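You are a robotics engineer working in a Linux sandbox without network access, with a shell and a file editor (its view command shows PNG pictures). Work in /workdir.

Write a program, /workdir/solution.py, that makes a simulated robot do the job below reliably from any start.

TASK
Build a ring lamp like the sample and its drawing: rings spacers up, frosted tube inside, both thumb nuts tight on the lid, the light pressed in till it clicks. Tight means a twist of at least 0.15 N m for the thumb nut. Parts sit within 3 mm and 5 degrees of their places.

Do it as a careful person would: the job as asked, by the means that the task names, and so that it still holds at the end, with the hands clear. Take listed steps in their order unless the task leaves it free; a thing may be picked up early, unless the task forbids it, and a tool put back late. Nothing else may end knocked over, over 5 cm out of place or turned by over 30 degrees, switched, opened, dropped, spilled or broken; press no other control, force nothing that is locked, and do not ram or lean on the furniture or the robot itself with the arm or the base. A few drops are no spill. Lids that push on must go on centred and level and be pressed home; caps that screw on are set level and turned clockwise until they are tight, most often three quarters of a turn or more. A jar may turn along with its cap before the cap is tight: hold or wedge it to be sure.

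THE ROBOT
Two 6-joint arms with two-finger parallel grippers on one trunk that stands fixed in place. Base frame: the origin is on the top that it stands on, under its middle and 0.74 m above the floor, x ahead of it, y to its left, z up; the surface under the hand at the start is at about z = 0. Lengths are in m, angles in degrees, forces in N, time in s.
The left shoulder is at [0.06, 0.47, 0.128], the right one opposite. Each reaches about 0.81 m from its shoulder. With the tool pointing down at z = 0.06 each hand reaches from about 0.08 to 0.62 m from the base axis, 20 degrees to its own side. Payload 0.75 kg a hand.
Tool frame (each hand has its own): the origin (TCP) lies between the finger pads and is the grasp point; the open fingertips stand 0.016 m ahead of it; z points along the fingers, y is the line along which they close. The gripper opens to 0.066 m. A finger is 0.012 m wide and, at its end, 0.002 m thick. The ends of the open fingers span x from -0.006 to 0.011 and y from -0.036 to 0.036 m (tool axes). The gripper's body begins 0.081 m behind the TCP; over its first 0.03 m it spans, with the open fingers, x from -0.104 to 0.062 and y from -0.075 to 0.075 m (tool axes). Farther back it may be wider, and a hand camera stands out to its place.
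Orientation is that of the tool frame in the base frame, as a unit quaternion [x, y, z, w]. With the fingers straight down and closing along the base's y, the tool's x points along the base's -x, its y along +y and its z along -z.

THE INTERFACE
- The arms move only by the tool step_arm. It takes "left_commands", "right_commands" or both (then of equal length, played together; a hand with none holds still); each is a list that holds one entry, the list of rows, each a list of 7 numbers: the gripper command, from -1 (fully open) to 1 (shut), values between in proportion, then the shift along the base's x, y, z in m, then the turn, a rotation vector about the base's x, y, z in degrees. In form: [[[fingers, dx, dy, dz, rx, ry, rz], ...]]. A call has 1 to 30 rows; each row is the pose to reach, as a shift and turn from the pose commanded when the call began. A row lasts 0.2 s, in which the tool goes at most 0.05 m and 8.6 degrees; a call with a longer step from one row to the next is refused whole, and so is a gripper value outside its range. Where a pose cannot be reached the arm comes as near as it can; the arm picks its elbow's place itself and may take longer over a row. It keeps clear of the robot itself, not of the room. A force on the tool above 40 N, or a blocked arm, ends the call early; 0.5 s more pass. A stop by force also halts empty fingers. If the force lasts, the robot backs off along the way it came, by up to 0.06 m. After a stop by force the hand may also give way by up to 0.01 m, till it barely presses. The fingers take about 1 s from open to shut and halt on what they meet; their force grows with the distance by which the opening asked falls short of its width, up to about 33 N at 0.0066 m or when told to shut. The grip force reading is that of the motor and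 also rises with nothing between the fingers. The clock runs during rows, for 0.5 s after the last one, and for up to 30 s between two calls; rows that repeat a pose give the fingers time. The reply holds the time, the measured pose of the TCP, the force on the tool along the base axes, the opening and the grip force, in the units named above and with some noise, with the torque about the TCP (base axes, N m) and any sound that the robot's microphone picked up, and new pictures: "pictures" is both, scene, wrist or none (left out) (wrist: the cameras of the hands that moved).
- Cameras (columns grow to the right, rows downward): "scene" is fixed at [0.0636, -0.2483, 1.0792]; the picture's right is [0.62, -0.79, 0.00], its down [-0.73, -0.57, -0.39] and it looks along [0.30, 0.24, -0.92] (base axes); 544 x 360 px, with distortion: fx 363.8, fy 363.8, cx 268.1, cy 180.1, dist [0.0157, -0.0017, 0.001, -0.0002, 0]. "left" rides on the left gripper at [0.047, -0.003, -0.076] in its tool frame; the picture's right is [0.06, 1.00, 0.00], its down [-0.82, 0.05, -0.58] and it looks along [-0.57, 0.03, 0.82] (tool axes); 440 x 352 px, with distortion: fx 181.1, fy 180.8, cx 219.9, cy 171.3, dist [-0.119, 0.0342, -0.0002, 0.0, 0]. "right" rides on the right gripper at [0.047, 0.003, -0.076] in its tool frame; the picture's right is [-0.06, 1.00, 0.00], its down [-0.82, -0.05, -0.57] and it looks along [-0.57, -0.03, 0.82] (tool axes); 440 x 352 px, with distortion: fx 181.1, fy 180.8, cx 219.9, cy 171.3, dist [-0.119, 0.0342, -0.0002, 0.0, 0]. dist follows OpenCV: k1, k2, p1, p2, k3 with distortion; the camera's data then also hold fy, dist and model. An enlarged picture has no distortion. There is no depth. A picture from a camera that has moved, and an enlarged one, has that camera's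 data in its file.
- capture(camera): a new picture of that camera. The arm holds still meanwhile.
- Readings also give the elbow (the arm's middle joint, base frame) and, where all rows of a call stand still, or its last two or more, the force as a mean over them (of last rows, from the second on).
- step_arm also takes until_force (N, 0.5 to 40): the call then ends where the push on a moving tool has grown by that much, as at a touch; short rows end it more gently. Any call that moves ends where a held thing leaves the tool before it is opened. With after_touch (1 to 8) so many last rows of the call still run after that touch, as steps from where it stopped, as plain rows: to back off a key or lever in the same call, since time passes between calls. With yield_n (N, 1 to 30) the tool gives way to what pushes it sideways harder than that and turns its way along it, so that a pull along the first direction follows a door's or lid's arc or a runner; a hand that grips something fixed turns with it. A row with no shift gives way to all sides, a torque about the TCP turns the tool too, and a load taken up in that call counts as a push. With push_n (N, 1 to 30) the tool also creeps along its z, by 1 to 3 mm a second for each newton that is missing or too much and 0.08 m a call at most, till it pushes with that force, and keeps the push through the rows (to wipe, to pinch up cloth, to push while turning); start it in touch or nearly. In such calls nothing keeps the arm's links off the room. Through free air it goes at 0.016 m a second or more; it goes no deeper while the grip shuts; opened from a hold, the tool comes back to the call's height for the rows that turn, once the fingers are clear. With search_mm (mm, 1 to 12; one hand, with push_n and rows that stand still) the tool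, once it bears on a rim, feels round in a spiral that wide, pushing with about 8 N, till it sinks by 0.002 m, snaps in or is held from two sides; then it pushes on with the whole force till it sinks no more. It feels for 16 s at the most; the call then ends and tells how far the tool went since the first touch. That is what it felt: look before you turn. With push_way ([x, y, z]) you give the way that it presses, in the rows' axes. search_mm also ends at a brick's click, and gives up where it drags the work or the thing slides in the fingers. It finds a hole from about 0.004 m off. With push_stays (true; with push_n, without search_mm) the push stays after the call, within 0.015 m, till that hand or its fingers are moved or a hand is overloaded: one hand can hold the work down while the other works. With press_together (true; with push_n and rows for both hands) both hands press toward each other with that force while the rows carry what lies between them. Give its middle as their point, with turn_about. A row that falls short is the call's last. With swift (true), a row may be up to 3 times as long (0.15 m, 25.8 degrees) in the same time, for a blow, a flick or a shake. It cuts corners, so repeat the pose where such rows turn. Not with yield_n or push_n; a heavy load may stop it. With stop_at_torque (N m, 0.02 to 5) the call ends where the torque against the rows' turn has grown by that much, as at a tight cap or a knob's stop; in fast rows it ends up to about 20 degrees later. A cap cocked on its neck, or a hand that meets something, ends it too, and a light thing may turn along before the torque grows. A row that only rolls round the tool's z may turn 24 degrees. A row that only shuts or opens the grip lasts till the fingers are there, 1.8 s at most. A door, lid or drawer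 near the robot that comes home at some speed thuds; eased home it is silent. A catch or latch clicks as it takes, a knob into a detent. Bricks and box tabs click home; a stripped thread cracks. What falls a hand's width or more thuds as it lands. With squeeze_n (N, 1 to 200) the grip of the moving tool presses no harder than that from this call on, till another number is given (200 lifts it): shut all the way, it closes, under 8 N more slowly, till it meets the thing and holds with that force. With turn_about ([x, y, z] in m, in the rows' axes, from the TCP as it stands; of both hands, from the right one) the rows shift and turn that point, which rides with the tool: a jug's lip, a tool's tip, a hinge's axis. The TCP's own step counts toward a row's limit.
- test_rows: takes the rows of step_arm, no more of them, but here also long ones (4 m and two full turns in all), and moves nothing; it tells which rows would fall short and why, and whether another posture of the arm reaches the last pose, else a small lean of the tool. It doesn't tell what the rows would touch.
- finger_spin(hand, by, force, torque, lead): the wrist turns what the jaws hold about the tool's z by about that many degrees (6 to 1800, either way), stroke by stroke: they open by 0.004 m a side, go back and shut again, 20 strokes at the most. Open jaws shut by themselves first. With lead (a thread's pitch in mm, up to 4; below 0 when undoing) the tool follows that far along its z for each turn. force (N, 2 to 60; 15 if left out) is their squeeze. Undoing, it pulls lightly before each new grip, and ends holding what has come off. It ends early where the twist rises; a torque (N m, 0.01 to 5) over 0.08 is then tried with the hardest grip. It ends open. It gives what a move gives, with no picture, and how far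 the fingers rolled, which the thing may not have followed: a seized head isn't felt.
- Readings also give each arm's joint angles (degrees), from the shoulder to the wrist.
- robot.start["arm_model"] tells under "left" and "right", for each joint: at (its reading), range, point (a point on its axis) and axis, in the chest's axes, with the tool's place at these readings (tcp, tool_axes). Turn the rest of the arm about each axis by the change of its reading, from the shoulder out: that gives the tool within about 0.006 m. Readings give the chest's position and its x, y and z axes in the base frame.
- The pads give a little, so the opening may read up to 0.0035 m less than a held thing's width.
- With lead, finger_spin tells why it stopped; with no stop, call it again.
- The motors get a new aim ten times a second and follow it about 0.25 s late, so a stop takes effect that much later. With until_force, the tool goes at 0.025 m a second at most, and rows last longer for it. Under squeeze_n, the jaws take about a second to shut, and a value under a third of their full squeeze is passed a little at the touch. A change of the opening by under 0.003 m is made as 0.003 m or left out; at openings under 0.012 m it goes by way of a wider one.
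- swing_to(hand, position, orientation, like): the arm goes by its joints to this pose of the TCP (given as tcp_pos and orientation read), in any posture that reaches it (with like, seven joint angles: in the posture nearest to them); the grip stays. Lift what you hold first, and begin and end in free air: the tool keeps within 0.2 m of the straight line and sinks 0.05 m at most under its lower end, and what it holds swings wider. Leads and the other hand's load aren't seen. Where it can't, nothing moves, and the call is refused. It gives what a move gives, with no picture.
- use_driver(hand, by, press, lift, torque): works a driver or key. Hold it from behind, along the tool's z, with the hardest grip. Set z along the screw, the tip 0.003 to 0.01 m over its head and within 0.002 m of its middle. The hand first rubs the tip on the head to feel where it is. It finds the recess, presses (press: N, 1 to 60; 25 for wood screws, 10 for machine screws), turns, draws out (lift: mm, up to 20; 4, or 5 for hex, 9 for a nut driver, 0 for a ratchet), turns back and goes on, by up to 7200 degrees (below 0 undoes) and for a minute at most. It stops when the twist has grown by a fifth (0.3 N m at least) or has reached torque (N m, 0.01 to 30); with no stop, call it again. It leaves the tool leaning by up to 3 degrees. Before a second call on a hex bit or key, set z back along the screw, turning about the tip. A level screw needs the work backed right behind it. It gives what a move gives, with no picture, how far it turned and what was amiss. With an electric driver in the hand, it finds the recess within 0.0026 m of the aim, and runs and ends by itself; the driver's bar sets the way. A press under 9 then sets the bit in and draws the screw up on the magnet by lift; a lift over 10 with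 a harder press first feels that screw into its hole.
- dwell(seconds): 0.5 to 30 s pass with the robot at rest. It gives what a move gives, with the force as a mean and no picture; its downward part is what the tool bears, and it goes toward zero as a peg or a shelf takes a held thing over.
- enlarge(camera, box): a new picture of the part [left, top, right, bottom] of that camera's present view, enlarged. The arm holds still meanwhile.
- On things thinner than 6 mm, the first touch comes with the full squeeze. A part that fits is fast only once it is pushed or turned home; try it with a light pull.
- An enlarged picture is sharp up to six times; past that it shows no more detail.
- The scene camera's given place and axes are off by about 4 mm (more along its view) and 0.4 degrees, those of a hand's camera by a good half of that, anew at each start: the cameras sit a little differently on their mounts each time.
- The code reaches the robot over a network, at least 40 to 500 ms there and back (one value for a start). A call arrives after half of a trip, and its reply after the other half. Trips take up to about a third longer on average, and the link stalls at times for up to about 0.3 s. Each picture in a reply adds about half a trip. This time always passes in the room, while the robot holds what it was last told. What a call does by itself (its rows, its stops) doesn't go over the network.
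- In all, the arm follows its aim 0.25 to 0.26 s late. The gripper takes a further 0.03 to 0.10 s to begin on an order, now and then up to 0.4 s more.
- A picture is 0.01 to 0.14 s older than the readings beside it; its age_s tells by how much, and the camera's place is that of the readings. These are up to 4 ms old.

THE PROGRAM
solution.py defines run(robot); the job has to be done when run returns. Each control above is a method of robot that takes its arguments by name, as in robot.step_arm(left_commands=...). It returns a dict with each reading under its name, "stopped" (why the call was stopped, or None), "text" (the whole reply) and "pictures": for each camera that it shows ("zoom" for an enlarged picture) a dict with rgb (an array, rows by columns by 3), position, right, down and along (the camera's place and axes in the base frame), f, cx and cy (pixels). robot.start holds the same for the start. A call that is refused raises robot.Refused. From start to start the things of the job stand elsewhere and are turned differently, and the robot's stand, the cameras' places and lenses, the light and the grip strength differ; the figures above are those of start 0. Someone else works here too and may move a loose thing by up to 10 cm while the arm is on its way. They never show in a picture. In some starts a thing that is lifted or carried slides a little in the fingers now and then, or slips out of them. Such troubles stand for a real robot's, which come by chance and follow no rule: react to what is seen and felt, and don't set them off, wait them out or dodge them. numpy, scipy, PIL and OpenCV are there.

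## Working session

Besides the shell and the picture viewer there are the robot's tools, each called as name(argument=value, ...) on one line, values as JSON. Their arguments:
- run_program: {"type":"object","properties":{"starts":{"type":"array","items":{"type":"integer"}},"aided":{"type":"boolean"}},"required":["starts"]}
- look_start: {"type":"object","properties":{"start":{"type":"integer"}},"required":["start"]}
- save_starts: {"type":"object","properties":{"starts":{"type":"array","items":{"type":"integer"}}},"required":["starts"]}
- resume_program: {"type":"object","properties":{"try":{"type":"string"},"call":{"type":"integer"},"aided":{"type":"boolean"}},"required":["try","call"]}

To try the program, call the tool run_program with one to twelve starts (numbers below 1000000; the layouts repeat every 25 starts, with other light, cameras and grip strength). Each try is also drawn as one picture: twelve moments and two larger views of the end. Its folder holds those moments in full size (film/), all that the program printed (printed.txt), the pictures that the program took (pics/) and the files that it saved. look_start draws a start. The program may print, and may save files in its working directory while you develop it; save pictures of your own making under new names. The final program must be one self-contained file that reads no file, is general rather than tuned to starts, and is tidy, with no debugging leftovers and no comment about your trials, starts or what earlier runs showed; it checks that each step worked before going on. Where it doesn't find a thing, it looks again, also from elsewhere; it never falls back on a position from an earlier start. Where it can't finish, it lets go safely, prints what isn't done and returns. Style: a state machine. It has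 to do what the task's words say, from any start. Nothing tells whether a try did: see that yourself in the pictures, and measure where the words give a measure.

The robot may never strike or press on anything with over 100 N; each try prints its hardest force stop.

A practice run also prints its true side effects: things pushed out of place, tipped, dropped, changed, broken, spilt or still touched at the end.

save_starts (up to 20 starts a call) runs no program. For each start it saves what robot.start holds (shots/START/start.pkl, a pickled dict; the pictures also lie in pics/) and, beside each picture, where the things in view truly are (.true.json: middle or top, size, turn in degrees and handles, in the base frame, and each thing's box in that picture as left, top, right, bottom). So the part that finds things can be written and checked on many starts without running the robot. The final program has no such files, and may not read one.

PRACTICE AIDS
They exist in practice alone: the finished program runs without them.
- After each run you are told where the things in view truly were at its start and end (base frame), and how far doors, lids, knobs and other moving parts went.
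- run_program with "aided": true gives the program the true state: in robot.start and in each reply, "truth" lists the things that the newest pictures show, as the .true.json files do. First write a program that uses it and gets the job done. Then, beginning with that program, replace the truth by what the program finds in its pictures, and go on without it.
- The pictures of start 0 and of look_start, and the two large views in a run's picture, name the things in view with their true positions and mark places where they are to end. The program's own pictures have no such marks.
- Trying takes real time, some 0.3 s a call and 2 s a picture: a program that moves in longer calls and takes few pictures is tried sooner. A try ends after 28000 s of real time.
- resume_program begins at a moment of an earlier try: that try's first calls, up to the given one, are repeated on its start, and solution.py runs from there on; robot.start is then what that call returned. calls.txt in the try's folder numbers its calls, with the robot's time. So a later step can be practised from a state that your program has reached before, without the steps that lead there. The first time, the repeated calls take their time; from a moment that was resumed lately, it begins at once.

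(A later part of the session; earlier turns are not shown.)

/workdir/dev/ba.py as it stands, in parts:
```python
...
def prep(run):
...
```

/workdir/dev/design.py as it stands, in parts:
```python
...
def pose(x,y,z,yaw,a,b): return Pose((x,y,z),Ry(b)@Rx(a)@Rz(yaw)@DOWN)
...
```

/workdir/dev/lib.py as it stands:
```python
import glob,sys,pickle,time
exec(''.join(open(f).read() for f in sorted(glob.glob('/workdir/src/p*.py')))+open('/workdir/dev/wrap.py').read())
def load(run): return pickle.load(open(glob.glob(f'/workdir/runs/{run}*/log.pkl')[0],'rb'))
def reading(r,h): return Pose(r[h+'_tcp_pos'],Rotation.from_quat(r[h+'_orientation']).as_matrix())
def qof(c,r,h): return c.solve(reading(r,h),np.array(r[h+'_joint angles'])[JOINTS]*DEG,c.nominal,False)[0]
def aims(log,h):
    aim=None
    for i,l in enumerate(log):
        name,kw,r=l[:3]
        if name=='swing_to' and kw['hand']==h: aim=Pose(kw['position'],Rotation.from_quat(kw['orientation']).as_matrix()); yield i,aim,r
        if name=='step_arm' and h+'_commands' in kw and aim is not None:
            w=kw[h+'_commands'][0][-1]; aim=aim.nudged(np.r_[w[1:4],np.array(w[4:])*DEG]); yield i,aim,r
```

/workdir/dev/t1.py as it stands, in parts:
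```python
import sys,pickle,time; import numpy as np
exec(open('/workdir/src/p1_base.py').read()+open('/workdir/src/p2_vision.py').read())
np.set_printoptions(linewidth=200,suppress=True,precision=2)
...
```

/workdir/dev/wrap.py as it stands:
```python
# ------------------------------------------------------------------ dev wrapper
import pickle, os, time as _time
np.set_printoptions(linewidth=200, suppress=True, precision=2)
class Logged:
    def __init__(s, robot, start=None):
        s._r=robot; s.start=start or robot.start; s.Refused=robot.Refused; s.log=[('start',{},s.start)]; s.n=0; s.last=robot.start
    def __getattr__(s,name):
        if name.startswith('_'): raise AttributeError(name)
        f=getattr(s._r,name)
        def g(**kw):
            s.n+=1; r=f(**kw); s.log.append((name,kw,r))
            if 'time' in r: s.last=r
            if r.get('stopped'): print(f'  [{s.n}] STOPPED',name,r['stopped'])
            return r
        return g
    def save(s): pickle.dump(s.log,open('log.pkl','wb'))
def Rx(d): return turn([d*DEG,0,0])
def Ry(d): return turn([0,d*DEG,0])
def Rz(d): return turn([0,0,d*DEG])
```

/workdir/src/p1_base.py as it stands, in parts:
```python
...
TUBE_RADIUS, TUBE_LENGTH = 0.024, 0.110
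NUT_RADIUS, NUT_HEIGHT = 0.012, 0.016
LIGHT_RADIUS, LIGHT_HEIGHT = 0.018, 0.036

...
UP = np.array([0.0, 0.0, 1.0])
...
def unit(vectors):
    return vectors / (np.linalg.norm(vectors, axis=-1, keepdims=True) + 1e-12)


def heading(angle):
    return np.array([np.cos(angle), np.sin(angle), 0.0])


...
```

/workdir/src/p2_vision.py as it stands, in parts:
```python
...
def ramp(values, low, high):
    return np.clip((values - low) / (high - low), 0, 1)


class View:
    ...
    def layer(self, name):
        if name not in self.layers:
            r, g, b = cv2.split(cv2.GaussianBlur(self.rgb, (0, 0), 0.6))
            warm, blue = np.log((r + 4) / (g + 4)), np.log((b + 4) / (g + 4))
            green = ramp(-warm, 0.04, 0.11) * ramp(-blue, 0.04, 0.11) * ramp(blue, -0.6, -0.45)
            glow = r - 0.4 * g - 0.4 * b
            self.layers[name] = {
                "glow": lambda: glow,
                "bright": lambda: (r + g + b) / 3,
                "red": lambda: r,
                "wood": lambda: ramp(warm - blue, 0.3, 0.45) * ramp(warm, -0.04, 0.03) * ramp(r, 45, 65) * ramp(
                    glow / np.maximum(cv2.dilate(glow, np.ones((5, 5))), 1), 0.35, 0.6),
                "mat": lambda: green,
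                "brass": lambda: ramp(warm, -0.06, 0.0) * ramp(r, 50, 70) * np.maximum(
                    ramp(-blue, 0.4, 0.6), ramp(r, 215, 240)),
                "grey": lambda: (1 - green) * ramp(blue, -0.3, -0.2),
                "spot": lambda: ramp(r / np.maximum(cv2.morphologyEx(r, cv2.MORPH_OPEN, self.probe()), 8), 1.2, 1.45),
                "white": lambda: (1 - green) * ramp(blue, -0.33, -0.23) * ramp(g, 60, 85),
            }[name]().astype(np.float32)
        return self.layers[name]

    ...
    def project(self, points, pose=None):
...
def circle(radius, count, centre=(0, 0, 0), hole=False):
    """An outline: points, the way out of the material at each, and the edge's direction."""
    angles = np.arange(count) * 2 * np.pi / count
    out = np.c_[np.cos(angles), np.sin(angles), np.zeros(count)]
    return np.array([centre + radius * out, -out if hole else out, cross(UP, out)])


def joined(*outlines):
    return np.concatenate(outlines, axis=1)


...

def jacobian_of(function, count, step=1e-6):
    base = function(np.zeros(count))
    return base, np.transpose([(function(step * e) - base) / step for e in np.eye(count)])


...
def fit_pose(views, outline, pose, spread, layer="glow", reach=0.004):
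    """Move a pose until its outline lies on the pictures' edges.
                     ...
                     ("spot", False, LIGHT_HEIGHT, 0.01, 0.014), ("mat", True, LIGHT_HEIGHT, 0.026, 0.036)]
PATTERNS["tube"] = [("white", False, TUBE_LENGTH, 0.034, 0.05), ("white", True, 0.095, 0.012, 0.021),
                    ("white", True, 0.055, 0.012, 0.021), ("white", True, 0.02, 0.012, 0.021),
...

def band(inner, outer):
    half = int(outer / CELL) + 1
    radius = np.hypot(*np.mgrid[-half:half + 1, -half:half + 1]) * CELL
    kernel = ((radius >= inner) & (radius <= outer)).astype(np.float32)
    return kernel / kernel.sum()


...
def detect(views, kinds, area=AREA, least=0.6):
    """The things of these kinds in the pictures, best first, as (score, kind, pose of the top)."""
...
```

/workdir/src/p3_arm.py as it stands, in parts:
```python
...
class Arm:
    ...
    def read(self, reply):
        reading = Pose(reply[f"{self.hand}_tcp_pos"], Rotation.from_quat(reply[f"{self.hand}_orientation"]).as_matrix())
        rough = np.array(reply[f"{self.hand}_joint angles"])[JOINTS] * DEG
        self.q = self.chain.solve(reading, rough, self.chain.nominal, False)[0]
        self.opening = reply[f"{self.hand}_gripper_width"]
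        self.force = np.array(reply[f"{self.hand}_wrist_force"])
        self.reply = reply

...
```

View /workdir/out/z.png

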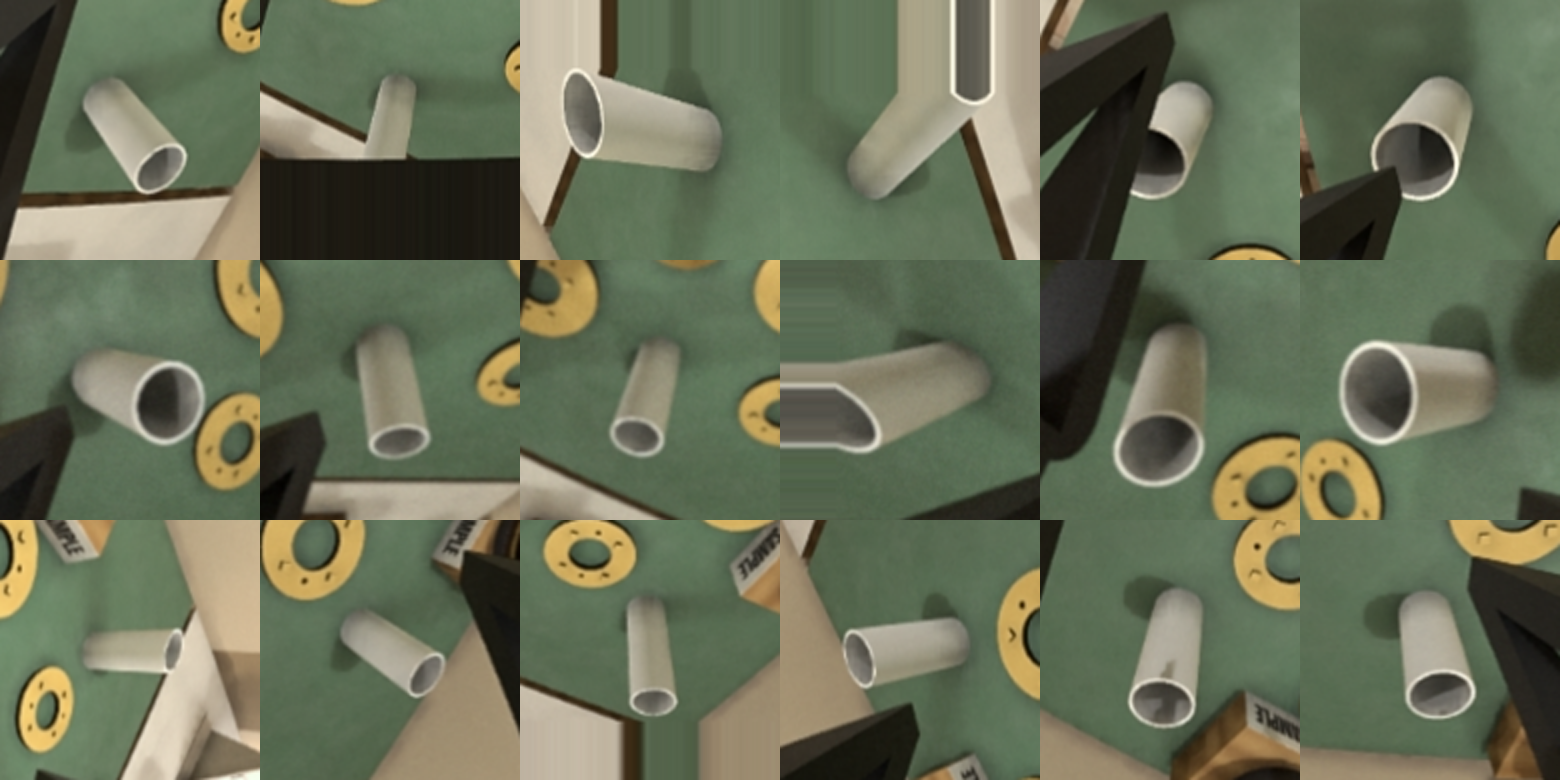

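```bash
cd /workdir; python - <<'EOF'
s=open('src/p2_vision.py').read()
s=s.replace('''                "bright": lambda: (r + g + b) / 3,
                "red": lambda: r,
''','''                "blue": lambda: b,
                "dark": lambda: -g,
                "rim": lambda: ramp(b / np.maximum(cv2.morphologyEx(b, cv2.MORPH_OPEN, np.ones((7, 7))), 8), 1.05, 1.2)
                * ramp(blue, -0.33, -0.23) * (1 - green),
''')
old=s[s.index('PATTERNS["tube"]'):s.index("def band")]
s=s.replace(old,'''PATTERNS["tube"] = [("rim", True, TUBE_LENGTH, 0.0217, 0.0237), ("rim", False, TUBE_LENGTH, 0, 0.017),
                    ("grey", True, 0.09, 0, 0.018), ("grey", True, 0.03, 0, 0.018)]


''')
s=s.replace('''                "white": lambda: (1 - green) * ramp(blue, -0.33, -0.23) * ramp(g, 60, 85),
''','')
s=s.replace('''def jacobian_of(''','''def drum_outline(camera, radius, height):
    """What a camera sees of the border of a cylinder whose top lies at the origin."""
    rim = circle(radius, 48)
    far = ((camera - rim[0]) * rim[1]).sum(1) < 0
    foot = rim[:, ~far] - np.array([height * UP, 0 * UP, 0 * UP])[:, None]
    depths = np.linspace(0.1, 0.9, int(height / 0.003))[:, None] * height * UP
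    spread = np.arccos(min(1.0, radius / np.hypot(*camera[:2])))
    outs = [heading(np.arctan2(camera[1], camera[0]) + side * spread) for side in (-1, 1)]
    return joined(rim[:, far], foot, *[[radius * out - depths, 0 * depths + out, 0 * depths + UP] for out in outs])


def tube_outline(camera):
    return joined(drum_outline(camera, TUBE_RADIUS, TUBE_LENGTH), circle(TUBE_BORE, 48, hole=True))


def nut_outline(camera):
    return joined(drum_outline(camera, NUT_RADIUS, NUT_HEIGHT), circle(HOLE_RADIUS, 24, hole=True))


def light_outline(camera):
    head = drum_outline(camera + 0.001 * UP, LIGHT_RADIUS, LIGHT_HEAD - 0.001)
    head[0] -= 0.001 * UP
    return joined(head, circle(LIGHT_SPOT, 32, hole=True))


def jacobian_of(''',1)
open('src/p2_vision.py','w').write(s)
s=open('src/p1_base.py').read()
s=s.replace("TUBE_RADIUS, TUBE_LENGTH = 0.024, 0.110","TUBE_RADIUS, TUBE_BORE, TUBE_LENGTH = 0.0239, 0.0215, 0.110")
s=s.replace("NUT_RADIUS, NUT_HEIGHT = 0.012, 0.016","NUT_RADIUS, NUT_HEIGHT = 0.0118, 0.016")
s=s.replace("LIGHT_RADIUS, LIGHT_HEIGHT = 0.018, 0.036","LIGHT_RADIUS, LIGHT_SPOT, LIGHT_HEAD, LIGHT_HEIGHT = 0.018, 0.007, 0.020, 0.036")
open('src/p1_base.py','w').write(s)
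EOF
cat > dev/tb.py <<'EOF'
__name__='x'; exec(open('/workdir/dev/ba.py').read()+open('/workdir/dev/x1.py').read())
OUT={'tube':(tube_outline,'blue'),'nut':(nut_outline,'glow'),'light':(light_outline,'dark')}
rows=[]
for run in ('012_start8','012_start2','011_start16'):
    ch,S=prep(run); V=[s.view for s in S]; print(run)
    for k in OUT:
        for sc,_,p in detect(V,[k],least=0.5)[:3]:
            W=[v for v in V if unit(v.pose.p-p.p)[2]>0.6]
            f=fit_pose(W,OUT[k][0],p,[0.01,0.01,0.003,1e-6,1e-6,1e-6],OUT[k][1]); print('  ',k,round(sc,2),p.p*1e3,f.pose.p*1e3,round(f.share,2),f.count)
    ims=[]
    for z in (0,0.05):
        for v in V:
            for i,n in enumerate('RGB'): v.layers[n]=v.rgb[...,i].copy()
        x,y=np.meshgrid(np.arange(0.4,0.76,0.002),np.arange(-0.4,0.5,0.002),indexing='ij'); P=np.stack([x,y,0*x+z],-1); st=[]
        for v in V:
            px=v.project(P).astype(np.float32); im=cv2.remap(v.rgb,px,None,1); im[cv2.remap(v.clear,px,None,1)<0.9]=np.nan; st.append(im)
        im=np.nan_to_num(np.nanmedian(st,0)).astype(np.uint8)[...,::-1].copy(); im[::25,::5]=(0,0,255); im[::5,::50]=(0,0,255); ims.append(cv2.resize(im[::-1,::-1],None,fx=1.7,fy=1.7))
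    rows.append(np.hstack(ims))
cv2.imwrite('out/z.png',np.vstack(rows))
EOF
python dev/tb.py 2>&1 | grep -v -i warn
```

```text
012_start8
   tube 0.9 [ 408. -468.  110.] [ 408.71 -468.16  110.39] 0.92 221
Traceback (most recent call last):
  File "/workdir/dev/tb.py", line 9, in <module>
    f=fit_pose(W,OUT[k][0],p,[0.01,0.01,0.003,1e-6,1e-6,1e-6],OUT[k][1]); print('  ',k,round(sc,2),p.p*1e3,f.pose.p*1e3,round(f.share,2),f.count)
  File "<string>", line 425, in fit_pose
ValueError: need at least one array to concatenate
```

View /workdir/out/z.png

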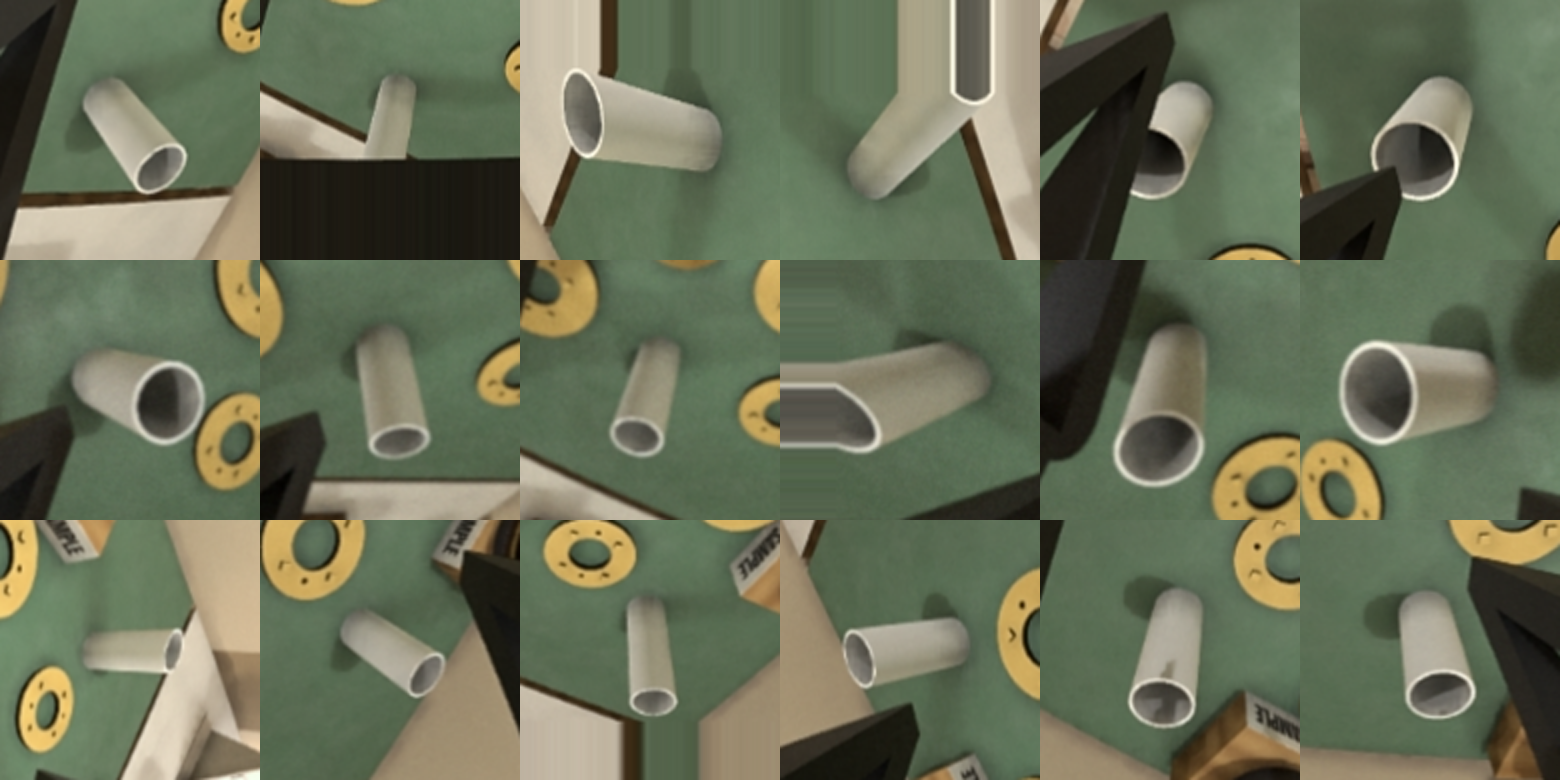

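```bash
cd /workdir; ls; ls src dev runs; cat mk.sh; wc -l src/*.py dev/*.py
```

```text
__pycache__
dev
mk.sh
out
pics
runs
shots
solution.py
src
start0
dev:
a2.py
a3.py
a4.py
a5.py
a6.py
a7.py
a8.py
ba.py
col.py
common.py
design.py
e1.py
e2.py
e3.py
e4.py
e5.py
e6.py
e7.py
e8.py
e9.py
fit1.py
fit2.py
fit3.py
fm.py
fric.py
layouts.py
lib.py
m1.py
m2.py
m3.py
m4.py
mont.py
survey.py
t1.py
t2.py
tb.py
vis0.py
wrap.py
x1.py

runs:
002_start1
004_start2
005_start16
005_start2
005_start8
006_start8
007_start8
008_start8
009_start2
009_start8
010_start8
011_start16
011_start2
011_start8
012_start2
012_start8
013_start8
014_start8

src:
p1_base.py
p2_vision.py
p3_arm.py
#!/bin/bash
# usage: mk.sh exp.py...  -> solution.py with dev wrapper
cd /workdir; cat src/p*.py dev/wrap.py "$@" > solution.py; python -m py_compile solution.py
  205 src/p1_base.py
  456 src/p2_vision.py
  129 src/p3_arm.py
    9 dev/a2.py
   11 dev/a3.py
   24 dev/a4.py
   13 dev/a5.py
   13 dev/a6.py
   11 dev/a7.py
   30 dev/a8.py
   55 dev/ba.py
   13 dev/col.py
   66 dev/common.py
   43 dev/design.py
   19 dev/e1.py
   32 dev/e2.py
   14 dev/e3.py
   16 dev/e4.py
   28 dev/e5.py
   15 dev/e6.py
   19 dev/e7.py
   23 dev/e8.py
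   30 dev/e9.py
   26 dev/fit1.py
   39 dev/fit2.py
   28 dev/fit3.py
   15 dev/fm.py
   10 dev/fric.py
   12 dev/layouts.py
   12 dev/lib.py
   17 dev/m1.py
   23 dev/m2.py
   11 dev/m3.py
   15 dev/m4.py
   12 dev/mont.py
   10 dev/survey.py
   24 dev/t1.py
    9 dev/t2.py
   19 dev/tb.py
   79 dev/vis0.py
   19 dev/wrap.py
   66 dev/x1.py
 1720 total
```

```bash
cd /workdir; cat src/p1_base.py
```

```text
"""Builds the ring lamp: eight rings, the tube, the lid, two thumb nuts and the light.

The hands lie degrees away from where their motors read them, so the program
first learns each arm's errors from the rings on the mat. After that every
part is found, picked up, measured in the hand and set in place by sight.
Lengths are in metres; angles are in radians unless a name says otherwise.
"""
import itertools
from dataclasses import dataclass

import cv2
import numpy as np
from scipy import ndimage
from scipy.spatial.transform import Rotation

# The parts.
RING_RADIUS = {"small": 0.04685, "medium": 0.05382, "large": 0.0608, "widest": 0.0678}
PLATE_RADIUS = {**RING_RADIUS, "lid": 0.04685}
RING_ORDER = ["small", "medium", "large", "widest", "widest", "large", "medium", "small"]
RING_BORE, LID_BORE = 0.02585, 0.01375
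PLATE_THICKNESS, RING_PITCH = 0.009, 0.014
HOLE_RADIUS, ROD_RADIUS, ROD_OFFSET = 0.0033, 0.003, 0.036
BASE_RADIUS, BASE_TOP, ROD_TOP = 0.05585, 0.026, 0.156
TUBE_RADIUS, TUBE_BORE, TUBE_LENGTH = 0.0239, 0.0215, 0.110
NUT_RADIUS, NUT_HEIGHT = 0.0118, 0.016
LIGHT_RADIUS, LIGHT_SPOT, LIGHT_HEAD, LIGHT_HEIGHT = 0.018, 0.007, 0.020, 0.036

# The robot.
HANDS = ("left", "right")
JOINTS = [0, 1, 3, 4, 5, 6]
FULL_OPENING, FINGERTIP, WRIST = 0.066, 0.016, 0.2
UP = np.array([0.0, 0.0, 1.0])
DOWN = np.diag([-1.0, 1.0, -1.0])
DEG = np.pi / 180


# ------------------------------------------------------------------ geometry

def turn(vector):
    return cv2.Rodrigues(np.asarray(vector, float))[0]


def turn_vector(matrix):
    return Rotation.from_matrix(matrix).as_rotvec()


def cross(a, b):
    return a[..., [1, 2, 0]] * b[..., [2, 0, 1]] - a[..., [2, 0, 1]] * b[..., [1, 2, 0]]


def unit(vectors):
    return vectors / (np.linalg.norm(vectors, axis=-1, keepdims=True) + 1e-12)


def heading(angle):
    return np.array([np.cos(angle), np.sin(angle), 0.0])


class Pose:
    """A place and a set of axes."""

    def __init__(self, p=(0, 0, 0), R=None):
        self.p = np.array(p, float)
        self.R = np.eye(3) if R is None else R

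    def __matmul__(self, other):
        return Pose(self.p + self.R @ other.p, self.R @ other.R)

    def inverse(self):
        return Pose(-self.R.T @ self.p, self.R.T)

    def place(self, points):
        return np.asarray(points) @ self.R.T + self.p

    def shifted(self, shift):
        return Pose(self.p + shift, self.R)

    def nudged(self, twist):
        return Pose(self.p + twist[:3], turn(twist[3:6]) @ self.R)

    def twist_to(self, other):
        return np.r_[other.p - self.p, turn_vector(other.R @ self.R.T)]

    @property
    def yaw(self):
        return np.arctan2(self.R[1, 0], self.R[0, 0])

    @property
    def tilt(self):
        return np.arccos(np.clip(abs(self.R[2, 2]), 0, 1))


def level(x, y, z, yaw=0.0):
    return Pose((x, y, z), turn(yaw * UP))


def apart(a, b):
    """The level distance between two points."""
    return np.hypot(a[0] - b[0], a[1] - b[1])


# ---------------------------------------------------------------- kinematics

class Chain:
    """One arm's kinematics: as its motors read it, and as it really stands."""

    OFFSET, GAIN, FLEX = slice(0, 6), slice(6, 12), slice(12, 18)
    FOOT, MOUNT, BLOOM = slice(18, 24), slice(24, 30), 30
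    SPREAD = np.r_[np.array([2, 1, 1, 4, 2, 4]) * DEG, np.full(6, 0.002),
                   np.array([0.01, 0.03, 0.12, 0.3, 0.3, 0.3]) * DEG,
                   0.005, 0.005, 0.002, 0.5 * DEG, 0.5 * DEG, 0.01 * DEG,
                   np.full(3, 0.002), np.full(3, 0.25 * DEG), 0.5]
    MARGINS = np.array([(3, -3), (3, -3), (20, -3), (3, -3), (3, -3), (3, -3)]) * DEG
    LINK_MASS = np.array([0.8, 0.32, 0.41, 0.115, 0.6])

    def __init__(self, start, hand):
        model, chest = start["arm_model"][hand], np.array(start["chest position"])
        self.home = np.array(model["at"])[JOINTS] * DEG
        self.limits = np.array(model["range"])[JOINTS] * DEG
        self.points = np.array(model["point"])[JOINTS] + chest
        self.axes = unit(np.array(model["axis"])[JOINTS])
        self.tool = Pose(model["tcp"] + chest,
                         Rotation.from_matrix(np.transpose(model["tool_axes"])).as_matrix())
        self.mount = self.tool.inverse() @ stated_pose(start["pictures"][hand])
        self.shoulder = self.points[1]
        self.errors = np.zeros(len(self.SPREAD))

    def frames(self, q):
        """The tool's pose, and a point on each joint's axis with its direction."""
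        R, t = np.eye(3), np.zeros(3)
        points, axes = np.empty((6, 3)), np.empty((6, 3))
        for i in range(6):
            points[i], axes[i] = R @ self.points[i] + t, R @ self.axes[i]
            R = R @ turn(self.axes[i] * (q[i] - self.home[i]))
            t = points[i] - R @ self.points[i]
        return Pose(t, R) @ self.tool, points, axes

    def nominal(self, q):
        return self.frames(q)[0]

    def jacobian(self, q):
        tool, points, axes = self.frames(q)
        return np.vstack([cross(axes, tool.p - points).T, axes.T])

    def load(self, q):
        """The torque of the arm's own weight on each joint."""
        tool, at, axes = self.frames(q)
        centres = np.array([0.3 * at[1] + 0.7 * at[2], 0.65 * at[2] + 0.35 * at[4],
                            0.18 * at[2] + 0.82 * at[4], tool.place((0, 0, -0.154)),
                            tool.place((-0.022, 0, -0.105))])
        levers = cross(centres[None] - at[:, None], -9.81 * UP)
        carried = np.triu(np.ones((6, 6)))[:, 1:] * self.LINK_MASS
        return np.einsum("jk,jkd,jd->j", carried, levers, axes)

    def actual(self, q, errors=None, load=None):
        e = self.errors if errors is None else errors
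        load = self.load(q) if load is None else load
        tool = self.nominal(q + e[self.OFFSET] + e[self.GAIN] * (q - self.home) + e[self.FLEX] * load)
        return Pose(self.shoulder).nudged(e[self.FOOT]) @ tool.shifted(-self.shoulder)

    def lens(self, errors=None):
        """The hand camera's real pose on the tool."""
        return self.mount.nudged((self.errors if errors is None else errors)[self.MOUNT])

    def solve(self, target, seed, forward=None, bounded=True):
        """Joint angles that bring the tool to the target or near it, and how far off it stays."""
        forward = forward or self.actual
        weight = np.array([1, 1, 1, 0.2, 0.2, 0.2])
        low, high = (self.limits + bounded * self.MARGINS).T
        q = np.array(seed, float)
        for _ in range(25):
            miss = forward(q).twist_to(target) * weight
            if np.linalg.norm(miss) < 1e-5:
                break
            J = self.jacobian(q) * weight[:, None]
            step = np.linalg.solve(J.T @ J + 1e-6 * np.eye(6), J.T @ miss)
            q = np.clip(q + step * min(1, 0.5 / np.abs(step).max()), low, high)
        return q, np.linalg.norm(miss)

    def first_guess(self, target):
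        """Rough elbow-up joint angles for a pose of the tool."""
        wrist = target.place((0, 0, -WRIST)) - self.shoulder
        q = np.array([self.axes[0][2] * np.arctan2(wrist[1], wrist[0]), 0, 1.4, 0, 1.6, 0])
        tool, _, axes = self.frames(q)
        q[5] = np.arctan2(axes[5] @ cross(tool.R[:, 1], target.R[:, 1]), tool.R[:, 1] @ target.R[:, 1])
        return q

    def joints_for(self, target):
        """The elbow-up joint angles for a target, or None where it is out of reach."""
        if not 0.2 < np.linalg.norm(target.place((0, 0, -WRIST)) - self.shoulder) < 0.61:
            return None
        q, miss = self.solve(target, self.first_guess(target))
        return q if miss < 1e-4 else None

    def joints_at(self, picture, seed=None):
        """The joint readings at which a picture of this hand's camera was taken."""
        tool = stated_pose(picture) @ self.mount.inverse()
        return self.solve(tool, self.first_guess(tool) if seed is None else seed, self.nominal, False)[0]


def stated_pose(picture):
    axes = np.transpose([picture["right"], picture["down"], picture["along"]])
    return Pose(picture["position"], Rotation.from_matrix(axes).as_matrix())
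```

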